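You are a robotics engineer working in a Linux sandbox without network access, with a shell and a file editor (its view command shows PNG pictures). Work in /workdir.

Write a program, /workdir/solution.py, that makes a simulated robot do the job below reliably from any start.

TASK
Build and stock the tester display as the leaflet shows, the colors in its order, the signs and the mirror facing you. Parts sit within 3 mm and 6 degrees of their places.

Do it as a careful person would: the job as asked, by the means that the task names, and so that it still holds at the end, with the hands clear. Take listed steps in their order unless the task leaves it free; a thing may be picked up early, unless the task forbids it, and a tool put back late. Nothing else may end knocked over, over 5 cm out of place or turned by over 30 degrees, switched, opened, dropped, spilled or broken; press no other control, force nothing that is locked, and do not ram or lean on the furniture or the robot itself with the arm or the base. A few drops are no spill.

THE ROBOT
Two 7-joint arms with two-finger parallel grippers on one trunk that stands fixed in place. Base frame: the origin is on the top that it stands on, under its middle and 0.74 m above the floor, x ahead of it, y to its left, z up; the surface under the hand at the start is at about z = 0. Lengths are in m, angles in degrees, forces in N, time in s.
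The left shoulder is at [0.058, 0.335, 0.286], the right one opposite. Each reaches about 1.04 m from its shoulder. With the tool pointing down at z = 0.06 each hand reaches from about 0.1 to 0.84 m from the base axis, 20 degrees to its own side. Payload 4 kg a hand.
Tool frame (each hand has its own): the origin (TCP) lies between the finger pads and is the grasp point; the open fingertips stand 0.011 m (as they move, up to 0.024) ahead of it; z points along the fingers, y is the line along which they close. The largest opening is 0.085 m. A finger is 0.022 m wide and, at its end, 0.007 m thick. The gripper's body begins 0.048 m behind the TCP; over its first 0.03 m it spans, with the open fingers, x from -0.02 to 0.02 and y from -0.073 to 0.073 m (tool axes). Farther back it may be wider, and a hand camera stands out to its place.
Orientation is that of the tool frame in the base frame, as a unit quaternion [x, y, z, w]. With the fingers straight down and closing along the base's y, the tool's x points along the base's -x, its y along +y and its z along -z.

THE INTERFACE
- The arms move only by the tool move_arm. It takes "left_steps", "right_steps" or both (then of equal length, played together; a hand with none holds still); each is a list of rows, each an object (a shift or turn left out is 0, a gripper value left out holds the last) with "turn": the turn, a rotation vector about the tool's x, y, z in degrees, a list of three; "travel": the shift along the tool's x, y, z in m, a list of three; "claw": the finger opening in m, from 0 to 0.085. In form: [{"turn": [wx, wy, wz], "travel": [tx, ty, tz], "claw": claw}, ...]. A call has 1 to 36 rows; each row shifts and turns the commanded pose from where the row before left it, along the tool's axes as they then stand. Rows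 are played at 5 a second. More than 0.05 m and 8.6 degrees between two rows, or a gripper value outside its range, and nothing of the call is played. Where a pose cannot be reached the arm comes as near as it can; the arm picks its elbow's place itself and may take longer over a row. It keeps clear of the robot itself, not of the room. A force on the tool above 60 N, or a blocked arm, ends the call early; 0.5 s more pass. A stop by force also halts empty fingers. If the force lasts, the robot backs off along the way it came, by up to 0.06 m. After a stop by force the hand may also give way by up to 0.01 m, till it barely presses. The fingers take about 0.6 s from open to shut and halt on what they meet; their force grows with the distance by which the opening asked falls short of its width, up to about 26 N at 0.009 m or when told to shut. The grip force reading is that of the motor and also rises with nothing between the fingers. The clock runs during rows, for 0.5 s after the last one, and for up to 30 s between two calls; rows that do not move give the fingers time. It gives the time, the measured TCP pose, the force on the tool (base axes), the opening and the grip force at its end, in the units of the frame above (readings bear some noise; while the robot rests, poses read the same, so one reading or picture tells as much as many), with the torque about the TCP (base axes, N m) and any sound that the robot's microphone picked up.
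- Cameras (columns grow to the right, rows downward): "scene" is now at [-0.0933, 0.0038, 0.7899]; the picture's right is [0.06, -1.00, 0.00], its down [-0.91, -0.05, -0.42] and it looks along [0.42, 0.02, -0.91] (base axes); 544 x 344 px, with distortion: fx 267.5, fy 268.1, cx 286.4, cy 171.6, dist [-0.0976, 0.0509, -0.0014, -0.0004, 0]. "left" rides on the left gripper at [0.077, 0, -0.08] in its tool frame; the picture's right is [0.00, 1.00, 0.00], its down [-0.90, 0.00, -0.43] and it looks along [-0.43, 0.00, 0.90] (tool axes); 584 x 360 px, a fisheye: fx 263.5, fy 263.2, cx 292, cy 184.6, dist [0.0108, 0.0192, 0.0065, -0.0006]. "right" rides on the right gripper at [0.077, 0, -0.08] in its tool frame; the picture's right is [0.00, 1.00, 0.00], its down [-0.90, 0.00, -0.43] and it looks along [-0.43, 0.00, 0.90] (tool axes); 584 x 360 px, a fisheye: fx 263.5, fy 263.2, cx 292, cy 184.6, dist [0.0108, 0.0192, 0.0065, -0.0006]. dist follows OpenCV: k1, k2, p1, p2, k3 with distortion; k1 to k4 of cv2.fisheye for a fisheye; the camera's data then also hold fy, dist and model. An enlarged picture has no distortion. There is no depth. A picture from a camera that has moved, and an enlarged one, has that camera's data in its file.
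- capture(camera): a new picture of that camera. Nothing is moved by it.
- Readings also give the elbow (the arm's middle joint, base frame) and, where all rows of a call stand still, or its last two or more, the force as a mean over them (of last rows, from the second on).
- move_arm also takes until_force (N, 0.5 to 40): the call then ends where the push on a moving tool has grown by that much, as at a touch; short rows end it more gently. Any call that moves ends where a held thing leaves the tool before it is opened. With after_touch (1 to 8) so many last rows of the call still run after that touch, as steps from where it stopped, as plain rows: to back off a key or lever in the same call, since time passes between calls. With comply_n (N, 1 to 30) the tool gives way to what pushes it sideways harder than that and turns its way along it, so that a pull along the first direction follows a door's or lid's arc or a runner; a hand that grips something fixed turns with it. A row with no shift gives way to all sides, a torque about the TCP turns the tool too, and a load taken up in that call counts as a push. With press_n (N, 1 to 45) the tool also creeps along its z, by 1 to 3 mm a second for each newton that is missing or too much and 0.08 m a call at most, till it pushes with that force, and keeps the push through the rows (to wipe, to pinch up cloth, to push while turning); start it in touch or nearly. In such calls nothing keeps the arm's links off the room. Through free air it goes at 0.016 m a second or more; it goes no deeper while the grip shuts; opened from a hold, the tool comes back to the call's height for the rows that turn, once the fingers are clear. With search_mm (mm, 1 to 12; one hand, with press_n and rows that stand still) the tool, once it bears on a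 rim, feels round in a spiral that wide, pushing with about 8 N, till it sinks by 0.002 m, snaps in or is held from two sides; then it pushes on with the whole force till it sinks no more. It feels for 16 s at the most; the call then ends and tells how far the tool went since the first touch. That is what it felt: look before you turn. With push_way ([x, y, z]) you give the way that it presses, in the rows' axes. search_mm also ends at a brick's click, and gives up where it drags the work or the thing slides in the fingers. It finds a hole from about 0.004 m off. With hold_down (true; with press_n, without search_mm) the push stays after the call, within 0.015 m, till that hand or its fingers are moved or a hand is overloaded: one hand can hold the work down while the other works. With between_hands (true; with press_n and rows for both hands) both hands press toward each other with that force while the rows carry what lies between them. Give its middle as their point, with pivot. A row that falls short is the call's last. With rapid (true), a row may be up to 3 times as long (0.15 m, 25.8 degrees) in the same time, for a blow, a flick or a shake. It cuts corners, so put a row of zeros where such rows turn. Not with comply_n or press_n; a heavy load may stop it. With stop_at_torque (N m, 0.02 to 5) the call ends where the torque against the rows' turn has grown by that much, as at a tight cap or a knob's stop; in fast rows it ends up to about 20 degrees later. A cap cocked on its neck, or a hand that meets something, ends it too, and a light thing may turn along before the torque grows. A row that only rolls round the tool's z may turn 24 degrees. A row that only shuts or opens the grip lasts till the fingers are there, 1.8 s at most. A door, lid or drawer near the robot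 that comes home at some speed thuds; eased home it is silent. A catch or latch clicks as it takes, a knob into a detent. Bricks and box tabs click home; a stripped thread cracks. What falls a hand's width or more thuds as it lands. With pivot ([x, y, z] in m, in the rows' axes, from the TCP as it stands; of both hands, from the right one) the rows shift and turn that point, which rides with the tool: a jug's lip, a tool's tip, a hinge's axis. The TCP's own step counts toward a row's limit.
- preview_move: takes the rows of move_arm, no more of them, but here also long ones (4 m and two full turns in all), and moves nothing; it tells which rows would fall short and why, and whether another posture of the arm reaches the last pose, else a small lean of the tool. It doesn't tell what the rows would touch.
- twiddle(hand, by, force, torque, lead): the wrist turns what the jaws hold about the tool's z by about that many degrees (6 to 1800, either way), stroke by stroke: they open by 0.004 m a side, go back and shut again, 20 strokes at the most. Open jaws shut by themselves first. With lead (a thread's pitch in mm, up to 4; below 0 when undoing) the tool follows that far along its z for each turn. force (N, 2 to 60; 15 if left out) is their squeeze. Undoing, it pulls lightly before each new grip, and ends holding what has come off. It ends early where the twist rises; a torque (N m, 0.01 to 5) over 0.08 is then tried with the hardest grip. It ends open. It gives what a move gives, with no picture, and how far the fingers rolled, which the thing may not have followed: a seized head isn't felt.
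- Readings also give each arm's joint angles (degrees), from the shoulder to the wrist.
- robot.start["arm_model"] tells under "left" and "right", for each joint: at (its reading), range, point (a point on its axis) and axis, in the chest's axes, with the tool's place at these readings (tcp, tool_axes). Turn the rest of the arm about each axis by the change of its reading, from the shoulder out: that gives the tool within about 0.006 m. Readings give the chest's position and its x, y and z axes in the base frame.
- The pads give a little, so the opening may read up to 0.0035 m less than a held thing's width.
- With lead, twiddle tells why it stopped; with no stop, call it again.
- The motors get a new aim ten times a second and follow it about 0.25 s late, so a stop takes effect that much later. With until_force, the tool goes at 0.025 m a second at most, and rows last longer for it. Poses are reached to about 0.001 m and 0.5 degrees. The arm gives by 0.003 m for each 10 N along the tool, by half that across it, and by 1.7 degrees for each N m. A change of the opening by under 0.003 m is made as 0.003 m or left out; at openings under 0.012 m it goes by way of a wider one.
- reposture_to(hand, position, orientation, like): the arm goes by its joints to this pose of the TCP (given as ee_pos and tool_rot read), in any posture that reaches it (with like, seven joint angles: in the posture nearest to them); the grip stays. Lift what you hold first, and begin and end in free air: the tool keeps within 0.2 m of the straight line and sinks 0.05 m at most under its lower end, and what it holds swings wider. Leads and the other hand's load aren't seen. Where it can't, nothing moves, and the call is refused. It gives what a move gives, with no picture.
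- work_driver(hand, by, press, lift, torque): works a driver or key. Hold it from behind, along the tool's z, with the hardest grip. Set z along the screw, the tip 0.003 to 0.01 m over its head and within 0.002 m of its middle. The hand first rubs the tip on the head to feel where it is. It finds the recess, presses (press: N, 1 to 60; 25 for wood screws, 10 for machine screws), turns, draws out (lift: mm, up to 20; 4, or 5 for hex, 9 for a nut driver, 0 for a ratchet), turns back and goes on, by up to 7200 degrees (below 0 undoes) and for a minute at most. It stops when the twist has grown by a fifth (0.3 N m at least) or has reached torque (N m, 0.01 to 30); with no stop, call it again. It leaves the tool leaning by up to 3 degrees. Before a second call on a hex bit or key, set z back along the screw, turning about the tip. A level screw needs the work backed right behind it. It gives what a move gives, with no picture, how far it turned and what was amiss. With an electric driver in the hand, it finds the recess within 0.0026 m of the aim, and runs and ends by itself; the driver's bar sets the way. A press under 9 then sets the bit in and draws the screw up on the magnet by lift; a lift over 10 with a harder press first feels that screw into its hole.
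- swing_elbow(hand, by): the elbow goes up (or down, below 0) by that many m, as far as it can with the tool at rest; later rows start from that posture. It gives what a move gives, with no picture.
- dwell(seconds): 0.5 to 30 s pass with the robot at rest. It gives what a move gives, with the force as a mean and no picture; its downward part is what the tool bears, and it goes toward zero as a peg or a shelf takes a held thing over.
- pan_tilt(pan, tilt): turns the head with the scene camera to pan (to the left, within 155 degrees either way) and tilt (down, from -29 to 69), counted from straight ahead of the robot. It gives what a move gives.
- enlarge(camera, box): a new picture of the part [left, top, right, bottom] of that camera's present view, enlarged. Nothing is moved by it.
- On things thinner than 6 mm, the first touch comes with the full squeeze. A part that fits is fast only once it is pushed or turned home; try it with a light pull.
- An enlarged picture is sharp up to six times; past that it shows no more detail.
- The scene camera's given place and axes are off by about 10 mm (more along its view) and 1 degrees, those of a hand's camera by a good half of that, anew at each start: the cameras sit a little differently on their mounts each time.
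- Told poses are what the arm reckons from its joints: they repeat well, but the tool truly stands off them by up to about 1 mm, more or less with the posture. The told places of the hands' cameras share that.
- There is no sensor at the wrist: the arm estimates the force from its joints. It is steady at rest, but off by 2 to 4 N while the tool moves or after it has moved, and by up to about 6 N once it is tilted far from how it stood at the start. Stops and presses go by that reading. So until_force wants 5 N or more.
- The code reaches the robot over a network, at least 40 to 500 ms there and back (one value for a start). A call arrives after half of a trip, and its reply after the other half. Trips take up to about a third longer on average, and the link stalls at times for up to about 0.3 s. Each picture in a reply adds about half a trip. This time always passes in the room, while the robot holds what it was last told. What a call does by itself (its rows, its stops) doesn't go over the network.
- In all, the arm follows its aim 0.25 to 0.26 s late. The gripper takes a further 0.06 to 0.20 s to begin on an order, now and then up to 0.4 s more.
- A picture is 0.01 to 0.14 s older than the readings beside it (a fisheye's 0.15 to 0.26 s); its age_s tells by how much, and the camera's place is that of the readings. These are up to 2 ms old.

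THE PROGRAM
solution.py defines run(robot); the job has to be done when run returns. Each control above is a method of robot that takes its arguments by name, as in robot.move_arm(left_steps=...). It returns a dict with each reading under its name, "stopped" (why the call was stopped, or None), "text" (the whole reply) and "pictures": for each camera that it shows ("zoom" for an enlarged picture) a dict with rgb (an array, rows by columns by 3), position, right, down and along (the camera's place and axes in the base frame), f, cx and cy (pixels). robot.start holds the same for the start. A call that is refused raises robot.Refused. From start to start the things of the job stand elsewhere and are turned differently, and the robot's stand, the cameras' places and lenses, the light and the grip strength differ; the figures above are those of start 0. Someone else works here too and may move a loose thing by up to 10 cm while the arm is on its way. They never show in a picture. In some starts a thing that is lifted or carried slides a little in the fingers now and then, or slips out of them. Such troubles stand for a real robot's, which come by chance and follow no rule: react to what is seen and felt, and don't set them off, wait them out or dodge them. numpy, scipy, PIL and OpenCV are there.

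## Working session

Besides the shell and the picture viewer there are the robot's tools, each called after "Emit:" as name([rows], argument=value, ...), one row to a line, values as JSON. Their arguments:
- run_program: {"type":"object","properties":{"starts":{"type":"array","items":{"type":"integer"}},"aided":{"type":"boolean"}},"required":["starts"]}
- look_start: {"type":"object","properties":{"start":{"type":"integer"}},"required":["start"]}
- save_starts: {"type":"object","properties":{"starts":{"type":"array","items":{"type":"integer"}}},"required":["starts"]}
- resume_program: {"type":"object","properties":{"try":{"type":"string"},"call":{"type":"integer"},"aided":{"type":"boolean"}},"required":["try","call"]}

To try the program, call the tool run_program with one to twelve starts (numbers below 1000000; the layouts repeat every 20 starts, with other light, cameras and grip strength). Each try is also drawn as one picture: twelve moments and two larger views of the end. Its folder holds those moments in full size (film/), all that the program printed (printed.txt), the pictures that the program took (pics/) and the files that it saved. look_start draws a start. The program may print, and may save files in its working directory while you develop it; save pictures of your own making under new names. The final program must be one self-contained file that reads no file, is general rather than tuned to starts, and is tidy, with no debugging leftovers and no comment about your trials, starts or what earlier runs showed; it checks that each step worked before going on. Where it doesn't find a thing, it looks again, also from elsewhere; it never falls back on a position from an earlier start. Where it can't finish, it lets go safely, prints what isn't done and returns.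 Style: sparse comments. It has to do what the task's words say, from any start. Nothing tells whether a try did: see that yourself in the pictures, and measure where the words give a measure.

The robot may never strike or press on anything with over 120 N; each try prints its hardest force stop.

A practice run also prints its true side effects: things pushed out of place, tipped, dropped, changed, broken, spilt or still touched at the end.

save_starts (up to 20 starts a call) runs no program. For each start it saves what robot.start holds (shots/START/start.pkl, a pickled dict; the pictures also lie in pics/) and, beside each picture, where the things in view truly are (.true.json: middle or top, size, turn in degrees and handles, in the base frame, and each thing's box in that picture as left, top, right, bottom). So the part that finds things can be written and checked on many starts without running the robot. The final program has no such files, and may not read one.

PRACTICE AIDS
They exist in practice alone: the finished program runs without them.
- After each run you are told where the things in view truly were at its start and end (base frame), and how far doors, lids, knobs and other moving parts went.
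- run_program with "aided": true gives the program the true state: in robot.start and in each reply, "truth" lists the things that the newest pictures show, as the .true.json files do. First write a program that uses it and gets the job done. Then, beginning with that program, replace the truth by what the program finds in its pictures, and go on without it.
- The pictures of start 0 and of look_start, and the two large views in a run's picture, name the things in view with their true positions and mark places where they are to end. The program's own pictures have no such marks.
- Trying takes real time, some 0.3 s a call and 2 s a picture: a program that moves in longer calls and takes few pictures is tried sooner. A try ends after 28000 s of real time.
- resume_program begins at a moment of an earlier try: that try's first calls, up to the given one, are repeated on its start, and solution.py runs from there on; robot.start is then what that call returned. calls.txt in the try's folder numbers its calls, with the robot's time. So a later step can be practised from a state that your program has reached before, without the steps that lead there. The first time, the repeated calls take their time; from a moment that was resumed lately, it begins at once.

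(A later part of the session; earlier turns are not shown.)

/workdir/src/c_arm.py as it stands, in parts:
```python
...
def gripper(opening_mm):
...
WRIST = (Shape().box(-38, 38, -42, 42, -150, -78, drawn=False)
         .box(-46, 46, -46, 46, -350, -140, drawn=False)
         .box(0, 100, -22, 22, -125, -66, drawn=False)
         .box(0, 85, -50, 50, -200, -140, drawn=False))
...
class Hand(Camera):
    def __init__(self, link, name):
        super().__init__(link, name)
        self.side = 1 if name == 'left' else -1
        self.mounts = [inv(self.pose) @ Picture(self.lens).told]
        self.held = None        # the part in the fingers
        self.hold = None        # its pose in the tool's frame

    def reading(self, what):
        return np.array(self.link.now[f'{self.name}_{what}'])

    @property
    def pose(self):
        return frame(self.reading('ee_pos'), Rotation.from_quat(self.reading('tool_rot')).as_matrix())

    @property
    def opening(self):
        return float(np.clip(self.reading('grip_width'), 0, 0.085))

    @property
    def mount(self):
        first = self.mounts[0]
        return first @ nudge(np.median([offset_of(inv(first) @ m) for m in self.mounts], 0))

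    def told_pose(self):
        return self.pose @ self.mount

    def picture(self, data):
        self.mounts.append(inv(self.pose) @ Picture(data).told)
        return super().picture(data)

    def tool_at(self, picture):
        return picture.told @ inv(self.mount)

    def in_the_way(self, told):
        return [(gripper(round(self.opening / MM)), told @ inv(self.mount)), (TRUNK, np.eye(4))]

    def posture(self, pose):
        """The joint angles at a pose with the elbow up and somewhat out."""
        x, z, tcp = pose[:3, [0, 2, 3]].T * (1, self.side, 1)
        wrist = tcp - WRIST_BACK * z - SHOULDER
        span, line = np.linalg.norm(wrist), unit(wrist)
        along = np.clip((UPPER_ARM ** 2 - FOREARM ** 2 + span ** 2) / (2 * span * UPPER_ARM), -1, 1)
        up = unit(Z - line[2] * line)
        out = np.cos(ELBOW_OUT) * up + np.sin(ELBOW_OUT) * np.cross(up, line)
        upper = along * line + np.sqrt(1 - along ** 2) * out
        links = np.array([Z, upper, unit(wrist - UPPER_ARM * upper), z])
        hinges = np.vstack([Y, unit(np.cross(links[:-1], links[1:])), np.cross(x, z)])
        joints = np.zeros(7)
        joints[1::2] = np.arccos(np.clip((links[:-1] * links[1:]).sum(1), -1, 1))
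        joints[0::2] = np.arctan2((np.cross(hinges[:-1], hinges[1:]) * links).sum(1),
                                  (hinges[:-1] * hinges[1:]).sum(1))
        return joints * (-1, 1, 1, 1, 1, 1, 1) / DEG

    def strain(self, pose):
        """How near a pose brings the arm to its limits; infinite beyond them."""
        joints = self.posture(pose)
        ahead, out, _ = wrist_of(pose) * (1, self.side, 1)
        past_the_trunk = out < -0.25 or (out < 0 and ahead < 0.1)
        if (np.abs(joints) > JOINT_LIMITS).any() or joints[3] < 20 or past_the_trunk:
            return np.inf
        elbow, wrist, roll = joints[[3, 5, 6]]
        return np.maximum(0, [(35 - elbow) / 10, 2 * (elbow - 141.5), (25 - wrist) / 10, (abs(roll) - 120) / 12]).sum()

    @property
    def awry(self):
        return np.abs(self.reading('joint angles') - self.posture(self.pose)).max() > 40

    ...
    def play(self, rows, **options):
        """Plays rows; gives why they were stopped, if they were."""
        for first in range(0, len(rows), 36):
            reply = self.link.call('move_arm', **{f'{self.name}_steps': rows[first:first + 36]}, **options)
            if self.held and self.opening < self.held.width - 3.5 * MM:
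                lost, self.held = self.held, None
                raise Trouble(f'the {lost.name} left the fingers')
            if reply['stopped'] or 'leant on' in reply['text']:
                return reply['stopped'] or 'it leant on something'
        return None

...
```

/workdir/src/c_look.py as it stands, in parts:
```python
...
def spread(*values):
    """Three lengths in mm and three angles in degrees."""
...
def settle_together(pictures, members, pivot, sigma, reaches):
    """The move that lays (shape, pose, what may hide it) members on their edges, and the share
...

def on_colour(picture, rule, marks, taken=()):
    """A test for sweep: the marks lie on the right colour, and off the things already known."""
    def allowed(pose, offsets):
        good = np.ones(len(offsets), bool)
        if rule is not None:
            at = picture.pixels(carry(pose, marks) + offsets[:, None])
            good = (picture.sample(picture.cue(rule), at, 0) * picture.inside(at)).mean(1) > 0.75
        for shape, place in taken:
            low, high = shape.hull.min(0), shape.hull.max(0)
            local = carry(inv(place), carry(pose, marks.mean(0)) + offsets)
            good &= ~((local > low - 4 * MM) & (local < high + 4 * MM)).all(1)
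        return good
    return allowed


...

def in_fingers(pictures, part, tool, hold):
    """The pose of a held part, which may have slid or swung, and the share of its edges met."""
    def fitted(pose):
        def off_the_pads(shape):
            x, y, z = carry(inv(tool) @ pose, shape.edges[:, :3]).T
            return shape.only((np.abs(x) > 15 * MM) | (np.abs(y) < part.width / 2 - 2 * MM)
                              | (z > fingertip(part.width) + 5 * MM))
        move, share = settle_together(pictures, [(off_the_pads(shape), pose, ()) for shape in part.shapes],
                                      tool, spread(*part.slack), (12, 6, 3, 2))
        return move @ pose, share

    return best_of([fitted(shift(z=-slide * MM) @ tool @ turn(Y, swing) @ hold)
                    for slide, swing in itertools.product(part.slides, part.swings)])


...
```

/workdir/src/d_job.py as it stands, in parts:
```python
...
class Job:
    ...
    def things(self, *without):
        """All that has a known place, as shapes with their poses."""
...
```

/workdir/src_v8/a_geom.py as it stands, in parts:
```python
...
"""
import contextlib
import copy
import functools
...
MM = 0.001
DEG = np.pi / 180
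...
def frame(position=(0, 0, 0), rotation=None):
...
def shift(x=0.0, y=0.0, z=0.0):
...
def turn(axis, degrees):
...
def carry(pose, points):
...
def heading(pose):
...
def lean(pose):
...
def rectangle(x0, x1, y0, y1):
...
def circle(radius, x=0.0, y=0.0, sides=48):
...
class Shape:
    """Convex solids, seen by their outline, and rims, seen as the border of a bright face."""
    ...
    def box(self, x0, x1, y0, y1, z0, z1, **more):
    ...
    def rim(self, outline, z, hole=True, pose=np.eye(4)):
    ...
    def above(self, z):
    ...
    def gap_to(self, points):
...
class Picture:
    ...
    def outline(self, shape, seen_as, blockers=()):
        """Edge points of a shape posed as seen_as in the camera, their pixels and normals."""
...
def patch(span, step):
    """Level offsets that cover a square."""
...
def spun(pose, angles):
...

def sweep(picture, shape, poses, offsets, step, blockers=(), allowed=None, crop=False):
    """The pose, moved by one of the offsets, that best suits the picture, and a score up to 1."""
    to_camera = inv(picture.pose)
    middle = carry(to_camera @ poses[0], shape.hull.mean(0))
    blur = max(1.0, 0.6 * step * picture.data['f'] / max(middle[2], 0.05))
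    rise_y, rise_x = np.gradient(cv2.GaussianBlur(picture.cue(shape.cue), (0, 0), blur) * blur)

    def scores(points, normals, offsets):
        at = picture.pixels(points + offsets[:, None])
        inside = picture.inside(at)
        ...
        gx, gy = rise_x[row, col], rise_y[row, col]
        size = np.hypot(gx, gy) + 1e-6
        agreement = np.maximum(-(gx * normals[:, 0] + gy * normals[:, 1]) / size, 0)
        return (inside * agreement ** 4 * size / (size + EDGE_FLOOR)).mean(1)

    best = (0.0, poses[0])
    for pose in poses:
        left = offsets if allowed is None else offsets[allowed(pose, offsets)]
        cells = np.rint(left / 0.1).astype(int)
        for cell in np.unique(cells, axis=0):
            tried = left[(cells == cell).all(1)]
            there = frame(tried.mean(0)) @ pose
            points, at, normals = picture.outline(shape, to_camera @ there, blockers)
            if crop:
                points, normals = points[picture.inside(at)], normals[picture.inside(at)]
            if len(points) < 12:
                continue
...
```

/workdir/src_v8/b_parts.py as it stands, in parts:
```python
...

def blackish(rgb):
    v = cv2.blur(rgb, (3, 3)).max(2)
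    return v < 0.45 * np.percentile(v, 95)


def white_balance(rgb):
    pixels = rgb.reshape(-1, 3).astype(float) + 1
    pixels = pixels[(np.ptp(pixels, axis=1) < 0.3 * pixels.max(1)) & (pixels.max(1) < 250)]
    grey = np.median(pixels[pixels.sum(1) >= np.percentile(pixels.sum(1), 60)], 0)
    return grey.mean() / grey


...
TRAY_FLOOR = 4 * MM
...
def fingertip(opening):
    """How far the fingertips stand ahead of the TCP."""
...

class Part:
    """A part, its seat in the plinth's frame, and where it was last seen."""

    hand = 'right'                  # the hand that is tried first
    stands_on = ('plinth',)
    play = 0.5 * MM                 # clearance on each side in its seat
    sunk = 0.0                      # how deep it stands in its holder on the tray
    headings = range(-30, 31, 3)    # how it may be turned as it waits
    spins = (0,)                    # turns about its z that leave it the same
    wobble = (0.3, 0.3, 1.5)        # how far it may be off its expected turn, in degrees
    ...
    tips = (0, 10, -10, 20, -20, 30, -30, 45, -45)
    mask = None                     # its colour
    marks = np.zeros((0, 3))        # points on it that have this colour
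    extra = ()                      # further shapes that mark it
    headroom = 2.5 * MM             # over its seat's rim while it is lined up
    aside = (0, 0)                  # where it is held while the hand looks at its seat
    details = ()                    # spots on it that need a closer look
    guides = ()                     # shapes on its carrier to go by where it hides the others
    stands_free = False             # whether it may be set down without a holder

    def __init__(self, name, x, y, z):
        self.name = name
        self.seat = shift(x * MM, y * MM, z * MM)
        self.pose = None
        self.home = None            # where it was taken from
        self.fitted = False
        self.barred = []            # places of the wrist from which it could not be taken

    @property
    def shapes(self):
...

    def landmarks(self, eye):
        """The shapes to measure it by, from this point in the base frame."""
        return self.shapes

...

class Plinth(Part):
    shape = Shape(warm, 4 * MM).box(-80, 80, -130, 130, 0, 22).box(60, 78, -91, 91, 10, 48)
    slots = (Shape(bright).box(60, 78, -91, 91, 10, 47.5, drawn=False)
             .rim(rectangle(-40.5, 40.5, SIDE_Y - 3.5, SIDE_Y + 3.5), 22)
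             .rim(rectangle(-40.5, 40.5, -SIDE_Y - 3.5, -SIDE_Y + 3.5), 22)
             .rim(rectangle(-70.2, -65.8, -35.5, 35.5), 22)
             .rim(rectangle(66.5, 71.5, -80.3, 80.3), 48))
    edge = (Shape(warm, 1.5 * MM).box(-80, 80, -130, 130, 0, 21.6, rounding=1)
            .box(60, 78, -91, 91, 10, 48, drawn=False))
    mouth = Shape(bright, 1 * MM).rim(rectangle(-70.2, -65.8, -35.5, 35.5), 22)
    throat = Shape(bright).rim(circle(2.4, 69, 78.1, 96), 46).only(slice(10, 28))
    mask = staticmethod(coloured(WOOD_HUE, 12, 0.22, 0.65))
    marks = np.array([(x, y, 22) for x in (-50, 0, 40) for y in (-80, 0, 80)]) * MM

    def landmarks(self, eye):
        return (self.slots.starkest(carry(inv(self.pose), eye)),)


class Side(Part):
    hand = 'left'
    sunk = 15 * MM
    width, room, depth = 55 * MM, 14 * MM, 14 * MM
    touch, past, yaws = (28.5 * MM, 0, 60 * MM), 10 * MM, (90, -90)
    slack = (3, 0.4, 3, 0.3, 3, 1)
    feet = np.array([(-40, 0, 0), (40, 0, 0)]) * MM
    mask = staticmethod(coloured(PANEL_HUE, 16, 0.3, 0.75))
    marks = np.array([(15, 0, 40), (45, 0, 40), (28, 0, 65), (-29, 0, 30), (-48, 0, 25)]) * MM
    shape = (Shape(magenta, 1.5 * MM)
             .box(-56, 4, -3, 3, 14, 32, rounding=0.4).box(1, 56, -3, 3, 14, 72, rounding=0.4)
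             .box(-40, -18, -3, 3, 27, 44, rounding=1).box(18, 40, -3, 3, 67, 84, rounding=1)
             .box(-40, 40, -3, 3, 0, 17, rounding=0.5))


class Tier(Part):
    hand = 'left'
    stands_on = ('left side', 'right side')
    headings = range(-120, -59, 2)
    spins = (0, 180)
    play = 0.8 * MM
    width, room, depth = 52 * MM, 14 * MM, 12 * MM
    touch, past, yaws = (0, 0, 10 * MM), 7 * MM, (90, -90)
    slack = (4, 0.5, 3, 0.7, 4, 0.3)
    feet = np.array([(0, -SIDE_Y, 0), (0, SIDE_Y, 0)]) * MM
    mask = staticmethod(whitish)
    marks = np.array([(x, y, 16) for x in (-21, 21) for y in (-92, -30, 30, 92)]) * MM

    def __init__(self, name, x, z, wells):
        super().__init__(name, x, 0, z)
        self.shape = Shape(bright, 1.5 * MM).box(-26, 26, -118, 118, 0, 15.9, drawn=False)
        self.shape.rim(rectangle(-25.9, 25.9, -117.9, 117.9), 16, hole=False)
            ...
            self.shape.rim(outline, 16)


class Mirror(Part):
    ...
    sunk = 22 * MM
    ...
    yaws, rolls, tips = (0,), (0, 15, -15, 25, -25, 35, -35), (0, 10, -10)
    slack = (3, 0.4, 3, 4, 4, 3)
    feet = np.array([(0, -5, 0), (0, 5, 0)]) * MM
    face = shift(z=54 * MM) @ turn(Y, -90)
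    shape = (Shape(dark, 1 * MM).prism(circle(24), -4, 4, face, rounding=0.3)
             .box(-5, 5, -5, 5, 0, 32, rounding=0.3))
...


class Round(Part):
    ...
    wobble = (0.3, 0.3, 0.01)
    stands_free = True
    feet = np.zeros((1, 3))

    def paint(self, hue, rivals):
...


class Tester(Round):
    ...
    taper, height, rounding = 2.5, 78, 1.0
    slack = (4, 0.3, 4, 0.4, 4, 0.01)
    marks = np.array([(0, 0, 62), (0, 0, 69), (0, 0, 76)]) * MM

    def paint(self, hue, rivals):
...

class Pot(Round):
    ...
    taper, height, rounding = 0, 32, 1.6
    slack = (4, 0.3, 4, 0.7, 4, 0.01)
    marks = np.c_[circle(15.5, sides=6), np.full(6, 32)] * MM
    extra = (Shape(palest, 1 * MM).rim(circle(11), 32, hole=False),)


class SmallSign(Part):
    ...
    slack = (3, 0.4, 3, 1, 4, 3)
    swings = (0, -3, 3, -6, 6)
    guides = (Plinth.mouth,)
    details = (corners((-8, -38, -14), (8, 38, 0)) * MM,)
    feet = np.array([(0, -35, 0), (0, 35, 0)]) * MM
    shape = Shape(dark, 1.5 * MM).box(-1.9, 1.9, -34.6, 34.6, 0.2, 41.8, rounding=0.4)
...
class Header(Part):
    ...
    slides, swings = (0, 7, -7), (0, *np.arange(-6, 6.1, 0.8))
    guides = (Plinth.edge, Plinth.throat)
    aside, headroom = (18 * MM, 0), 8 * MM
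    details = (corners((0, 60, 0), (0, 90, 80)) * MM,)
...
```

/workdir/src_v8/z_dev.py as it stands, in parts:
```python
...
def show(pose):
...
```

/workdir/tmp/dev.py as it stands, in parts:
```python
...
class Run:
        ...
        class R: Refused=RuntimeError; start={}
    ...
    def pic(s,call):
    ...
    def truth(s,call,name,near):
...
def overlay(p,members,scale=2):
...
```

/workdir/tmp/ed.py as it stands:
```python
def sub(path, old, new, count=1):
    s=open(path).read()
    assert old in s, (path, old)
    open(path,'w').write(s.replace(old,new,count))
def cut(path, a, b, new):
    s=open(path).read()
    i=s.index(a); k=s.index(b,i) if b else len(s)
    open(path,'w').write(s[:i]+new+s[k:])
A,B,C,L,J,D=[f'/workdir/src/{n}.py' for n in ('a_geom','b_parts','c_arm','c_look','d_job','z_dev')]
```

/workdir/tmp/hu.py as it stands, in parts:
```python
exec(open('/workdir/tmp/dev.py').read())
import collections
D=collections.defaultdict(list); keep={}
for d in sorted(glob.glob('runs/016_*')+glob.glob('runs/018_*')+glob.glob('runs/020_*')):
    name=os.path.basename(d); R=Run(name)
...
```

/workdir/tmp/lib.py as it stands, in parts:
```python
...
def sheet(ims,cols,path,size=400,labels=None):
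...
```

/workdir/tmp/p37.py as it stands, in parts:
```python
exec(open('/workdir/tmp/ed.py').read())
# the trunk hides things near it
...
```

View /workdir/tmp/a.png

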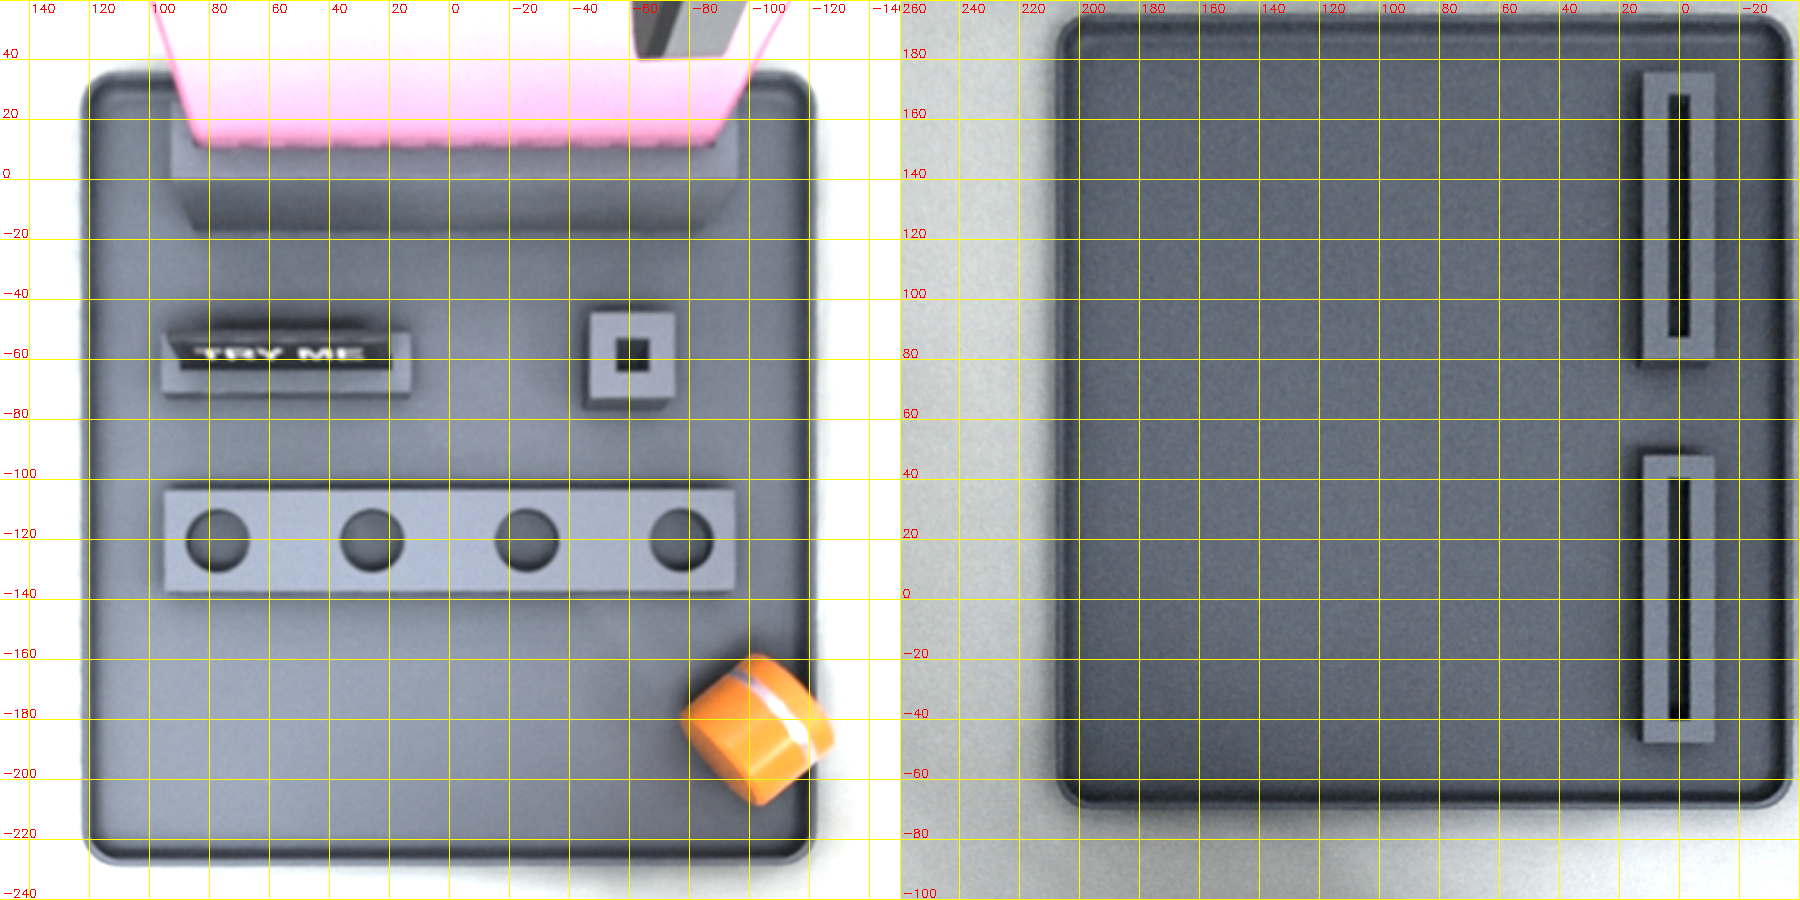

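```bash
cd /workdir && rm -rf src_v9 && cp -r src src_v9 && cat > tmp/p38.py <<'E'
exec(open('/workdir/tmp/ed.py').read())
sub(A,"import contextlib\n","import collections\nimport contextlib\n")
cut(B,"def blackish(rgb):","def white_balance","")
sub(B,"""class Part:
    \"\"\"A part, its seat""","""def tray(x0, x1, y0, y1, holders):
    \"\"\"A tray's rim and its holders, each given by its middle, half sizes and height.\"\"\"
    shape = Shape(bright, 3 * MM)
    for wall in ((x0, x0 + 6, y0, y1), (x1 - 6, x1, y0, y1), (x0, x1, y0, y0 + 6), (x0, x1, y1 - 6, y1)):
        shape.box(*wall, 0, 8, drawn=False)
    for x, y, dx, dy, height in holders:
        sides = x - dx, x + dx, y - dy, y + dy
        shape.box(*sides, 0, height - 0.1, drawn=False).rim(rectangle(*sides), height, hole=False)
    return shape


PANEL_TRAY = tray(-135, 135, -40, 210, [(-64, 0, 48, 12, 14), (64, 0, 48, 12, 14)])
TESTER_TRAY = tray(-230, 40, -125, 125, [(0, 0, 12, 88, 45), (-60, 55, 10, 41.5, 12),
                                         (-60, -60, 14, 14, 22), (-120, 0, 17, 95, 16)])

Grip = collections.namedtuple('Grip', 'pose width opening')   # the hand's pose on the part


class Part:
    \"\"\"A part, its seat""")
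sub(B,"""    stands_free = False             # whether it may be set down without a holder
""","""    stands_free = False             # whether it may be set down without a holder
    lying = ()                      # turns from upright that lay it flat
    pinches = ()                    # (axis, width, point) in mm to take it by when it has toppled
""")
sub(B,"""        self.fitted = False
""","""        self.fell_at = None
        self.fitted = False
""")
cut(B,"    def landmarks(self, eye):\n        \"\"\"The shapes","class Plinth","""    @property
    def toppled(self):
        return lean(self.pose) > 5

    def landmarks(self, eye):
        \"\"\"The shapes to measure it by, from this point in the base frame.\"\"\"
        return self.shapes

    @property
    def showing(self):
        \"\"\"The shapes that show while it stands in a holder, the most telling one first.\"\"\"
        return tuple(shape.above(self.sunk) for shape in self.shapes)

    def resting(self, turned):
        \"\"\"Its pose when it is turned so and rests on the origin.\"\"\"
        lowest = carry(turned, self.shape.hull)[:, 2].min()
        return shift(*-carry(turned, self.middle)[:2], -lowest) @ turned

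    def tumbles(self):
        \"\"\"The ways it may lie, but for its heading.\"\"\"
        for tilt in range(0, 181, 15):
            for spin in np.arange(0, 360 / len(self.spins), 15 / max(np.sin(tilt * DEG), 0.01)):
                yield self.resting(turn(Y, tilt) @ turn(Z, spin))

    def grips(self):
        \"\"\"Grips on the upright part, each with how awkward it is. The pads bear at touch,
        and their tips reach past it; a positive tip leans the hand away from its camera.\"\"\"
        back = fingertip(self.width) - self.past
        for (rank, yaw), roll, tip in itertools.product(enumerate(self.yaws), self.rolls, self.tips):
            pose = frame(self.touch) @ turn(Z, yaw) @ turn(X, roll) @ turn(Y, 180 + tip) @ shift(z=-back)
            yield (rank + abs(roll) / 10 + max(tip / 10, -tip / 7),
                   Grip(pose, self.width, min(self.width + self.room, 0.085)))

    def rescue_grips(self):
        \"\"\"Grips from above on the toppled part, down to ones with just a corner of the pads.\"\"\"
        for (axis, width, point), sign, tip in itertools.product(self.pinches, (1, -1), range(0, 360, 15)):
            across = np.roll(axis, 1)
            axes = np.c_[across, sign * axis, sign * np.cross(across, axis)]
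            hand = frame(np.multiply(point, MM), axes) @ turn(Y, tip)
            if (self.pose @ hand)[2, 2] > -0.55:
                continue
            for aside, past in itertools.product((0, 5, -5, 10, -10), (12, 8, 5, 3, 1.5)):
                pose = hand @ shift(aside * MM, 0, past * MM - fingertip(width * MM))
                own = carry(inv(pose), self.shape.skin)
                if min(gripper(width + 1).gap_to(own), WRIST.gap_to(own)) > 0:
                    yield abs(aside) / 5 + 10 / past, Grip(pose, width * MM, min((width + 9) * MM, 0.085))


""")
sub(B,"""    slack = (3, 0.4, 3, 0.3, 3, 1)
""","""    slack = (3, 0.4, 3, 0.3, 3, 1)
    lying = (turn(Y, 90) @ turn(Z, 90), turn(Y, 90) @ turn(Z, -90))
    pinches = ((X, 55, (28.5, 0, 60)), (X, 55, (28.5, 0, 45)), (X, 80, (0, 0, 7)),
               (Y, 6, (28, 0, 60)), (Y, 6, (44, 0, 35)), (Y, 6, (-44, 0, 23)), (Y, 6, (0, 0, 12)))
""")
sub(B,"""    slack = (4, 0.5, 3, 0.7, 4, 0.3)
""","""    slack = (4, 0.5, 3, 0.7, 4, 0.3)
    pinches = tuple((X, 52, (0, y, 10)) for y in (0, 20, -20))
""")
sub(B,"""    slack = (3, 0.4, 3, 4, 4, 3)
""","""    slack = (3, 0.4, 3, 4, 4, 3)
    lying = (turn(Y, 90), turn(Y, 90) @ turn(Z, 180))
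    pinches = ((Y, 48, (0, 0, 54)), (X, 8, (0, 0, 54)), (Y, 10, (0, 0, 20)), (X, 10, (0, 0, 20)))
""")
sub(B,"""    stands_free = True
""","""    stands_free = True
    lying = (turn(Y, 90),)
""")
sub(B,"""    slack = (4, 0.3, 4, 0.4, 4, 0.01)
""","""    slack = (4, 0.3, 4, 0.4, 4, 0.01)
    pinches = (*((Y, 20, (0, 0, z)) for z in (62, 45, 28, 12)), (Z, 78, (0, 0, 39)))
""")
sub(B,"""    slack = (4, 0.3, 4, 0.7, 4, 0.01)
""","""    slack = (4, 0.3, 4, 0.7, 4, 0.01)
    pinches = ((Y, 40, (0, 0, 22)), (Y, 40, (0, 0, 12)), (Z, 32, (0, 0, 16)))
""")
sub(B,"""    swings = (0, -3, 3, -6, 6)
""","""    swings = (0, -3, 3, -6, 6)
    lying = Mirror.lying
    pinches = ((Y, 70, (0, 0, 32)), (Z, 42, (0, 0, 21)), (X, 4, (0, 0, 32)), (X, 4, (0, 25, 28)), (X, 4, (0, -25, 28)))
""")
sub(B,"""    guides = (Plinth.edge, Plinth.throat)
""","""    pinches = tuple((X, 4, (0, y, 186)) for y in (20, 0, -20))
    guides = (Plinth.edge, Plinth.throat)
""")

# the hand
sub(C,"""        self.hold = None        # its pose in the tool's frame
""","""        self.hold = None        # its pose in the tool's frame
        self.span = 0.0         # its width between the pads
""")
sub(C,"""            if self.held and self.opening < self.held.width - 3.5 * MM:
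                lost, self.held = self.held, None
""","""            if self.held and self.opening < self.span - 3.5 * MM:
                lost, self.held = self.held, None
                here = self.pose[:2, 3]
                lost.fell_at = here + np.clip((lost.home[:2, 3] - here) / 2, -0.05, 0.05)
""")

# looking
sub(L,"def on_colour(picture, rule, marks, taken=()):","def on_colour(picture, rule, marks, taken=(), least=0.75):")
sub(L,".mean(1) > 0.75",".mean(1) > least")
sub(L,"def in_fingers(pictures, part, tool, hold):","""def spot_fallen(pictures, part, around, known):
    \"\"\"The pose of a part that lies anyhow near a point, and the share of its edges met.\"\"\"
    def fitted(pose, pictures, reaches):
        move, share = settle_together(pictures, [(shape, pose, known) for shape in part.shapes],
                                      frame(carry(pose, part.middle)), spread(10, 10, 15, 10, 10, 10), reaches)
        return move @ pose, share

    def merit(found):
        pose, share = found
        return (share - 0.4) * sum(len(picture.outline(shape, inv(picture.pose) @ pose, known)[0])
                                   for picture in pictures for shape in part.shapes)

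    starts = [] if part.home is None else [part.home]
    for picture in pictures[:2]:
        allowed = on_colour(picture, part.mask, part.marks, least=0.45)
        rough = [sweep(picture, part.shape, spun(shift(*around, TRAY_FLOOR) @ tumble, range(0, 360, 10)),
                       patch(0.11, 4 * MM), 4 * MM, known, allowed) for tumble in part.tumbles()]
        for pose, _ in sorted(rough, key=lambda found: -found[1])[:12]:
            starts += [fitted(pose @ flip, [picture], (24, 12, 6))[0] for flip in part.flips]
    return max((fitted(pose, pictures, (18, 10, 5, 3, 2)) for pose in starts), key=merit)


def in_fingers(pictures, part, tool, hold, span):""")
sub(L,"(np.abs(y) < part.width / 2 - 2 * MM)\n                              | (z > fingertip(part.width) + 5 * MM))","(np.abs(y) < span / 2 - 2 * MM) | (z > fingertip(span) + 5 * MM))")
sub(B,"""    def landmarks(self, eye):
        \"\"\"The shapes""","""    @property
    def flips(self):
        \"\"\"Half turns about its middle, which may leave its outline nearly the same.\"\"\"
        return [frame(self.middle) @ turn(axis, 180) @ frame(-self.middle) for axis in (0 * X, X, Y, Z)]

    def landmarks(self, eye):
        \"\"\"The shapes""")
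sub(B,"""    extra = (Shape(palest, 1 * MM).rim(circle(11), 32, hole=False),)
""","""    extra = (Shape(palest, 1 * MM).rim(circle(11), 32, hole=False),)
""")
E
python tmp/p38.py && cat > tmp/t2.py <<'E'
# trays and the search for fallen parts, on the drop pictures
exec(open('/workdir/tmp/dev.py').read())
import time
R0=Run('018_start49'); R=Run('027_start49'); R.states={0:R0.states[140]}
for i,(n,k,r) in enumerate(R.log):
    for p in r.get('pictures',{}).values(): p['call']=i
R.log[0]=('start',{},{**R0.states[140]['now'],**R.log[0][2]})
job=R.job(0); P={p.name:p for p in job.parts}
pics=[R.pic(c)[2] for c in (68,71,74)]
pose=P['header sign'].pose; print(show(pose))
known=job.things(P['tester 3'],P['mirror'])
mv,sh=settle_together(pics,[(TESTER_TRAY,pose,known)],pose,spread(3,3,.3,.05,.05,1),(10,6,3,2)); print(sh,show(mv@pose))
ims=[overlay(p,[(TESTER_TRAY,mv@pose,known)]) for p in pics]
sheet(ims,3,'tmp/a.png',640,[68,71,74])
E
python tmp/t2.py
```

```text
[ 402.48 -242.55    4.17    0.02   -0.02    3.48]
0.6161137440758294 [ 402.19 -242.47    3.8     0.02   -0.03    3.57]
```

View /workdir/tmp/a.png

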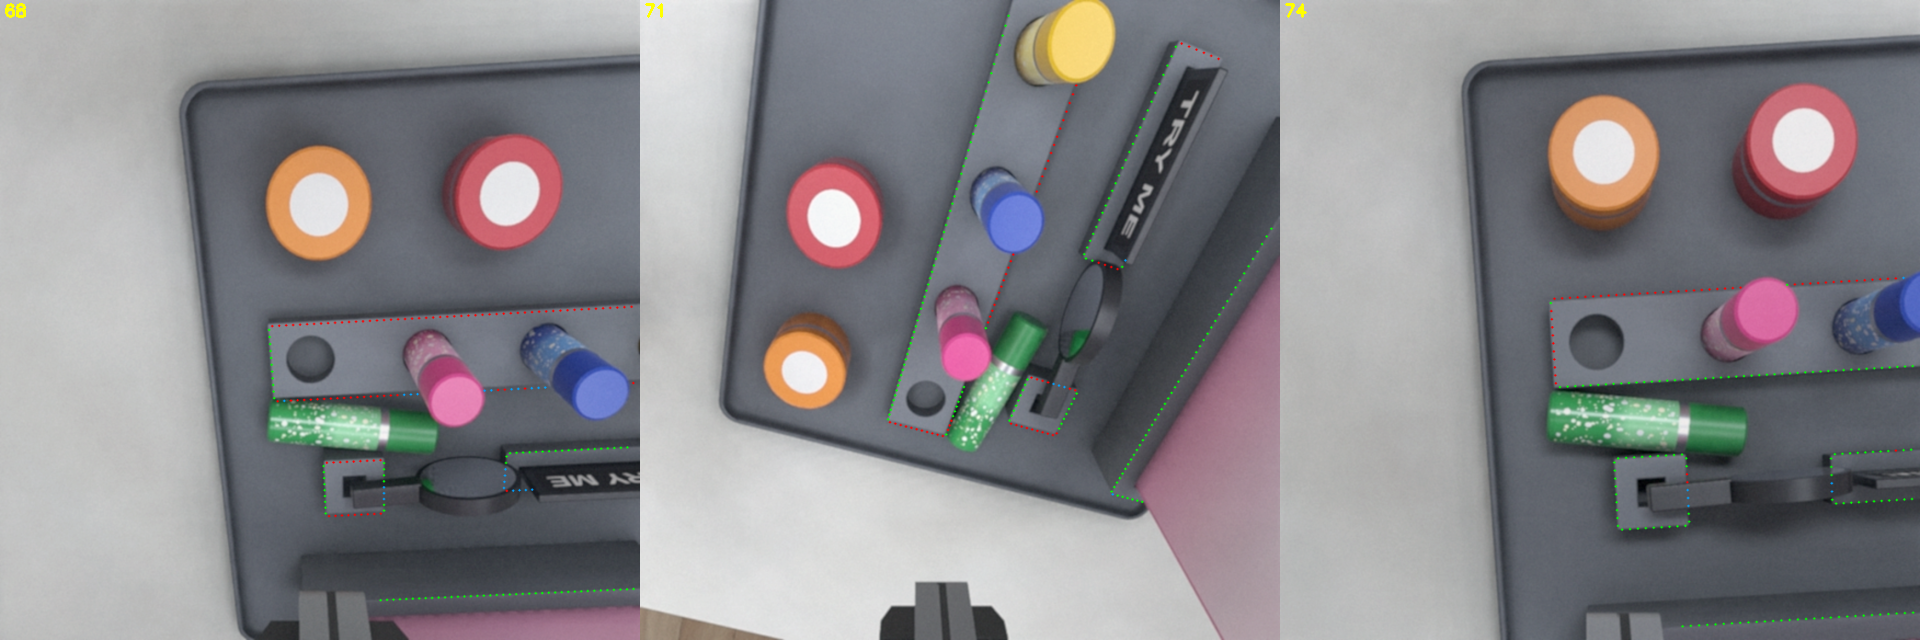

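```bash
cd /workdir && cat > tmp/t3.py <<'E'
exec(open('/workdir/tmp/dev.py').read())
import time
R0=Run('018_start49'); R=Run('027_start49'); R.states={0:R0.states[140]}
R.log[0]=('start',{},{**R0.states[140]['now'],**R.log[0][2]})
job=R.job(0); P={p.name:p for p in job.parts}
tr=[(TESTER_TRAY,P['header sign'].pose)]
cases=[('tester 3',(68,71,74),'tester',['mirror']),('tester 1',(116,119,122),'tester',['mirror','tester 3']),('tester 4',(45,48,51),'tester',['mirror']),('pot 2',(164,167,170),'pot',['mirror','tester 3','tester 1']),('mirror',(19,22),'mirror',[]),('header sign',(234,),'header',['mirror','tester 3','tester 1'])]
ims=[];ids=[]
for name,calls,key,gone in cases:
    if sys.argv[1:] and name[0] not in sys.argv[1]: continue
    part=P[name]; pics=[R.pic(c)[2] for c in calls]; part.home=part.pose
    known=job.things(part,*[P[g] for g in gone])+tr
    t=time.time(); pose,share=spot_fallen(pics,part,part.pose[:2,3],known)
    mid=carry(pose,part.middle)
    T=None
    for c in range(calls[-1],calls[0]-8,-1):
        T=T or R.truth(c,key,mid)
    print(name,'share %.2f'%share,mid*1000,'lean %.1f'%lean(pose),'axis',pose[:3,2],'truth',T and (T['centre'],T['tilt'],T['yaw']),'%.0f s'%(time.time()-t),flush=True)
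    ims+=[overlay(p,[(s,pose,known) for s in part.shapes]) for p in pics[:2]]; ids+=calls[:2]
sheet(ims,4,'tmp/a.png',480,ids)
E
python tmp/t3.py
```

```text
tester 3 share 0.73 [ 319.69 -306.7    13.6 ] lean 90.2 axis [ 0.08  1.   -0.  ] truth ([0.32, -0.308, 0.014], 90, -5.0) 17 s
tester 1 share 0.84 [ 256.1  -291.25   14.49] lean 90.7 axis [ 0.11 -0.99 -0.01] truth ([0.257, -0.29, 0.014], 90, -174.0) 22 s
tester 4 share 0.80 [ 281.29 -224.18   43.7 ] lean 0.2 axis [ 0. -0.  1.] truth ([0.282, -0.224, 0.043], 0, -81.0) 16 s
pot 2 share 0.96 [ 221.09 -325.16   20.46] lean 0.4 axis [-0.    0.01  1.  ] truth ([0.222, -0.325, 0.02], 0, -81.0) 12 s
Still running in the background as job /tmp/bash_jobs.1000/1f9a16fd9367 (pid 8972).
```

View /workdir/tmp/a.png

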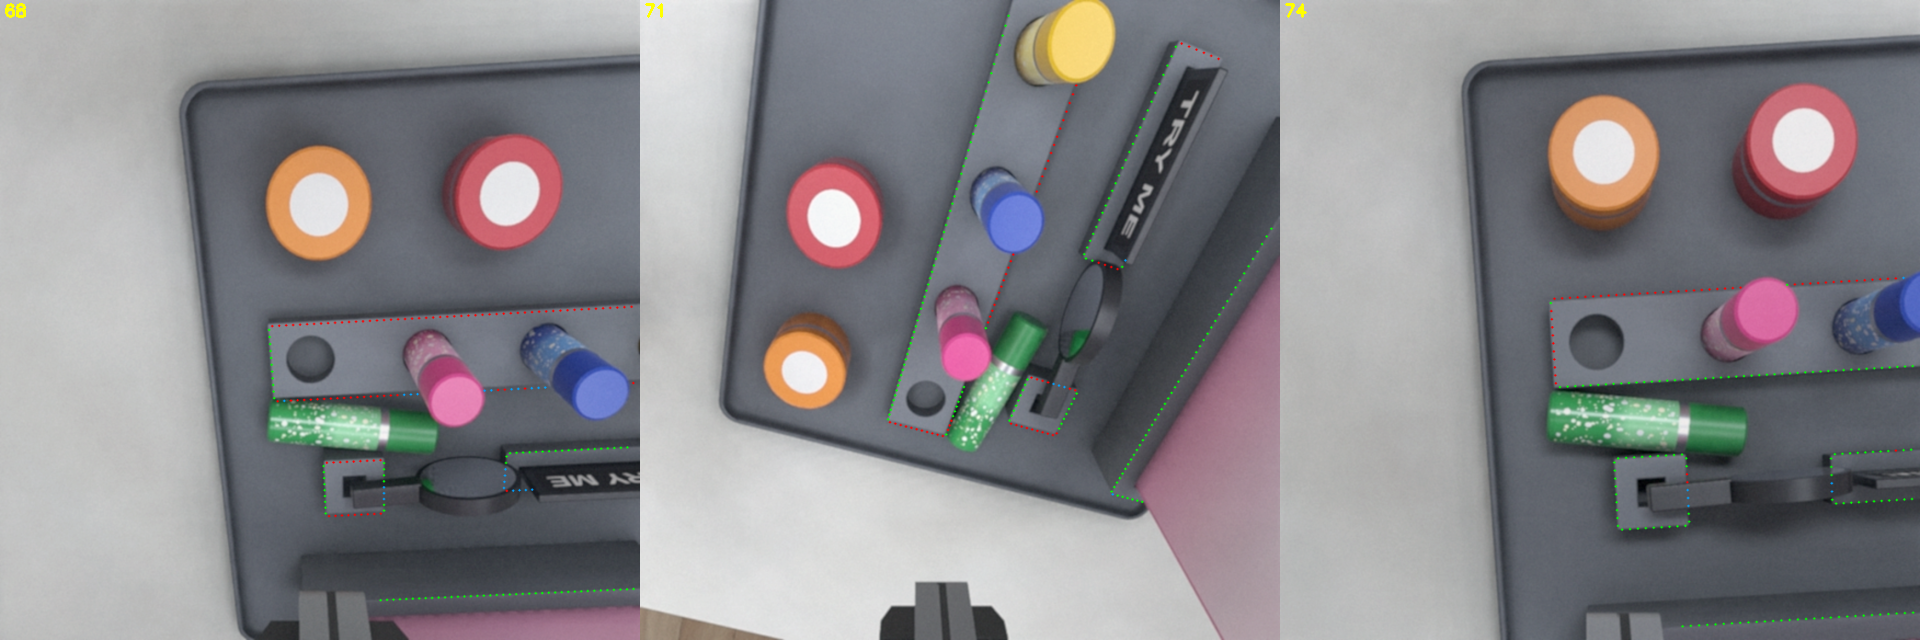

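```bash
cd /workdir && kill -- -$(cat /tmp/bash_jobs.1000/1f9a16fd9367/pid); cat > tmp/p39.py <<'E'
exec(open('/workdir/tmp/ed.py').read())
sub(A,"def sweep(picture, shape, poses, offsets, step, blockers=(), allowed=None, crop=False):\n    \"\"\"The pose, moved by one of the offsets, that best suits the picture, and a score up to 1.\"\"\"",
"def sweep(picture, shape, poses, offsets, step, blockers=(), allowed=None, crop=False, grain=0.1):\n    \"\"\"The pose, moved by one of the offsets, that best suits the picture, and a score up to 1.\n    One outline serves for the offsets within a square of side grain.\"\"\"")
sub(A,"cells = np.rint(left / 0.1).astype(int)","cells = np.rint(left / grain).astype(int)")
sub(L,"patch(0.11, 4 * MM), 4 * MM, known, allowed) for tumble","patch(0.11, 4 * MM), 4 * MM, allowed=allowed, grain=1) for tumble")
E
python tmp/p39.py; timeout 560 python tmp/t3.py
```

```text
tester 3 share 0.72 [ 319.72 -306.7    13.56] lean 90.1 axis [ 0.08  1.   -0.  ] truth ([0.32, -0.308, 0.014], 90, -5.0) 14 s
tester 1 share 0.85 [ 256.1  -291.23   14.57] lean 90.7 axis [ 0.11 -0.99 -0.01] truth ([0.257, -0.29, 0.014], 90, -174.0) 14 s
tester 4 share 0.80 [ 281.29 -224.18   43.7 ] lean 0.2 axis [ 0. -0.  1.] truth ([0.282, -0.224, 0.043], 0, -81.0) 14 s
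pot 2 share 0.96 [ 221.09 -325.16   20.46] lean 0.4 axis [-0.    0.01  1.  ] truth ([0.222, -0.325, 0.02], 0, -81.0) 12 s
mirror share 0.41 [ 258.79 -374.15   15.51] lean 72.5 axis [-0.95  0.01  0.3 ] truth ([0.344, -0.269, 0.028], 92, 94.0) 194 s
header sign share 1.00 [ 392.35 -276.21  140.89] lean 112.3 axis [ 0.04 -0.92 -0.38] truth ([0.404, -0.25, 0.129], 19, -87.0) 32 s
```

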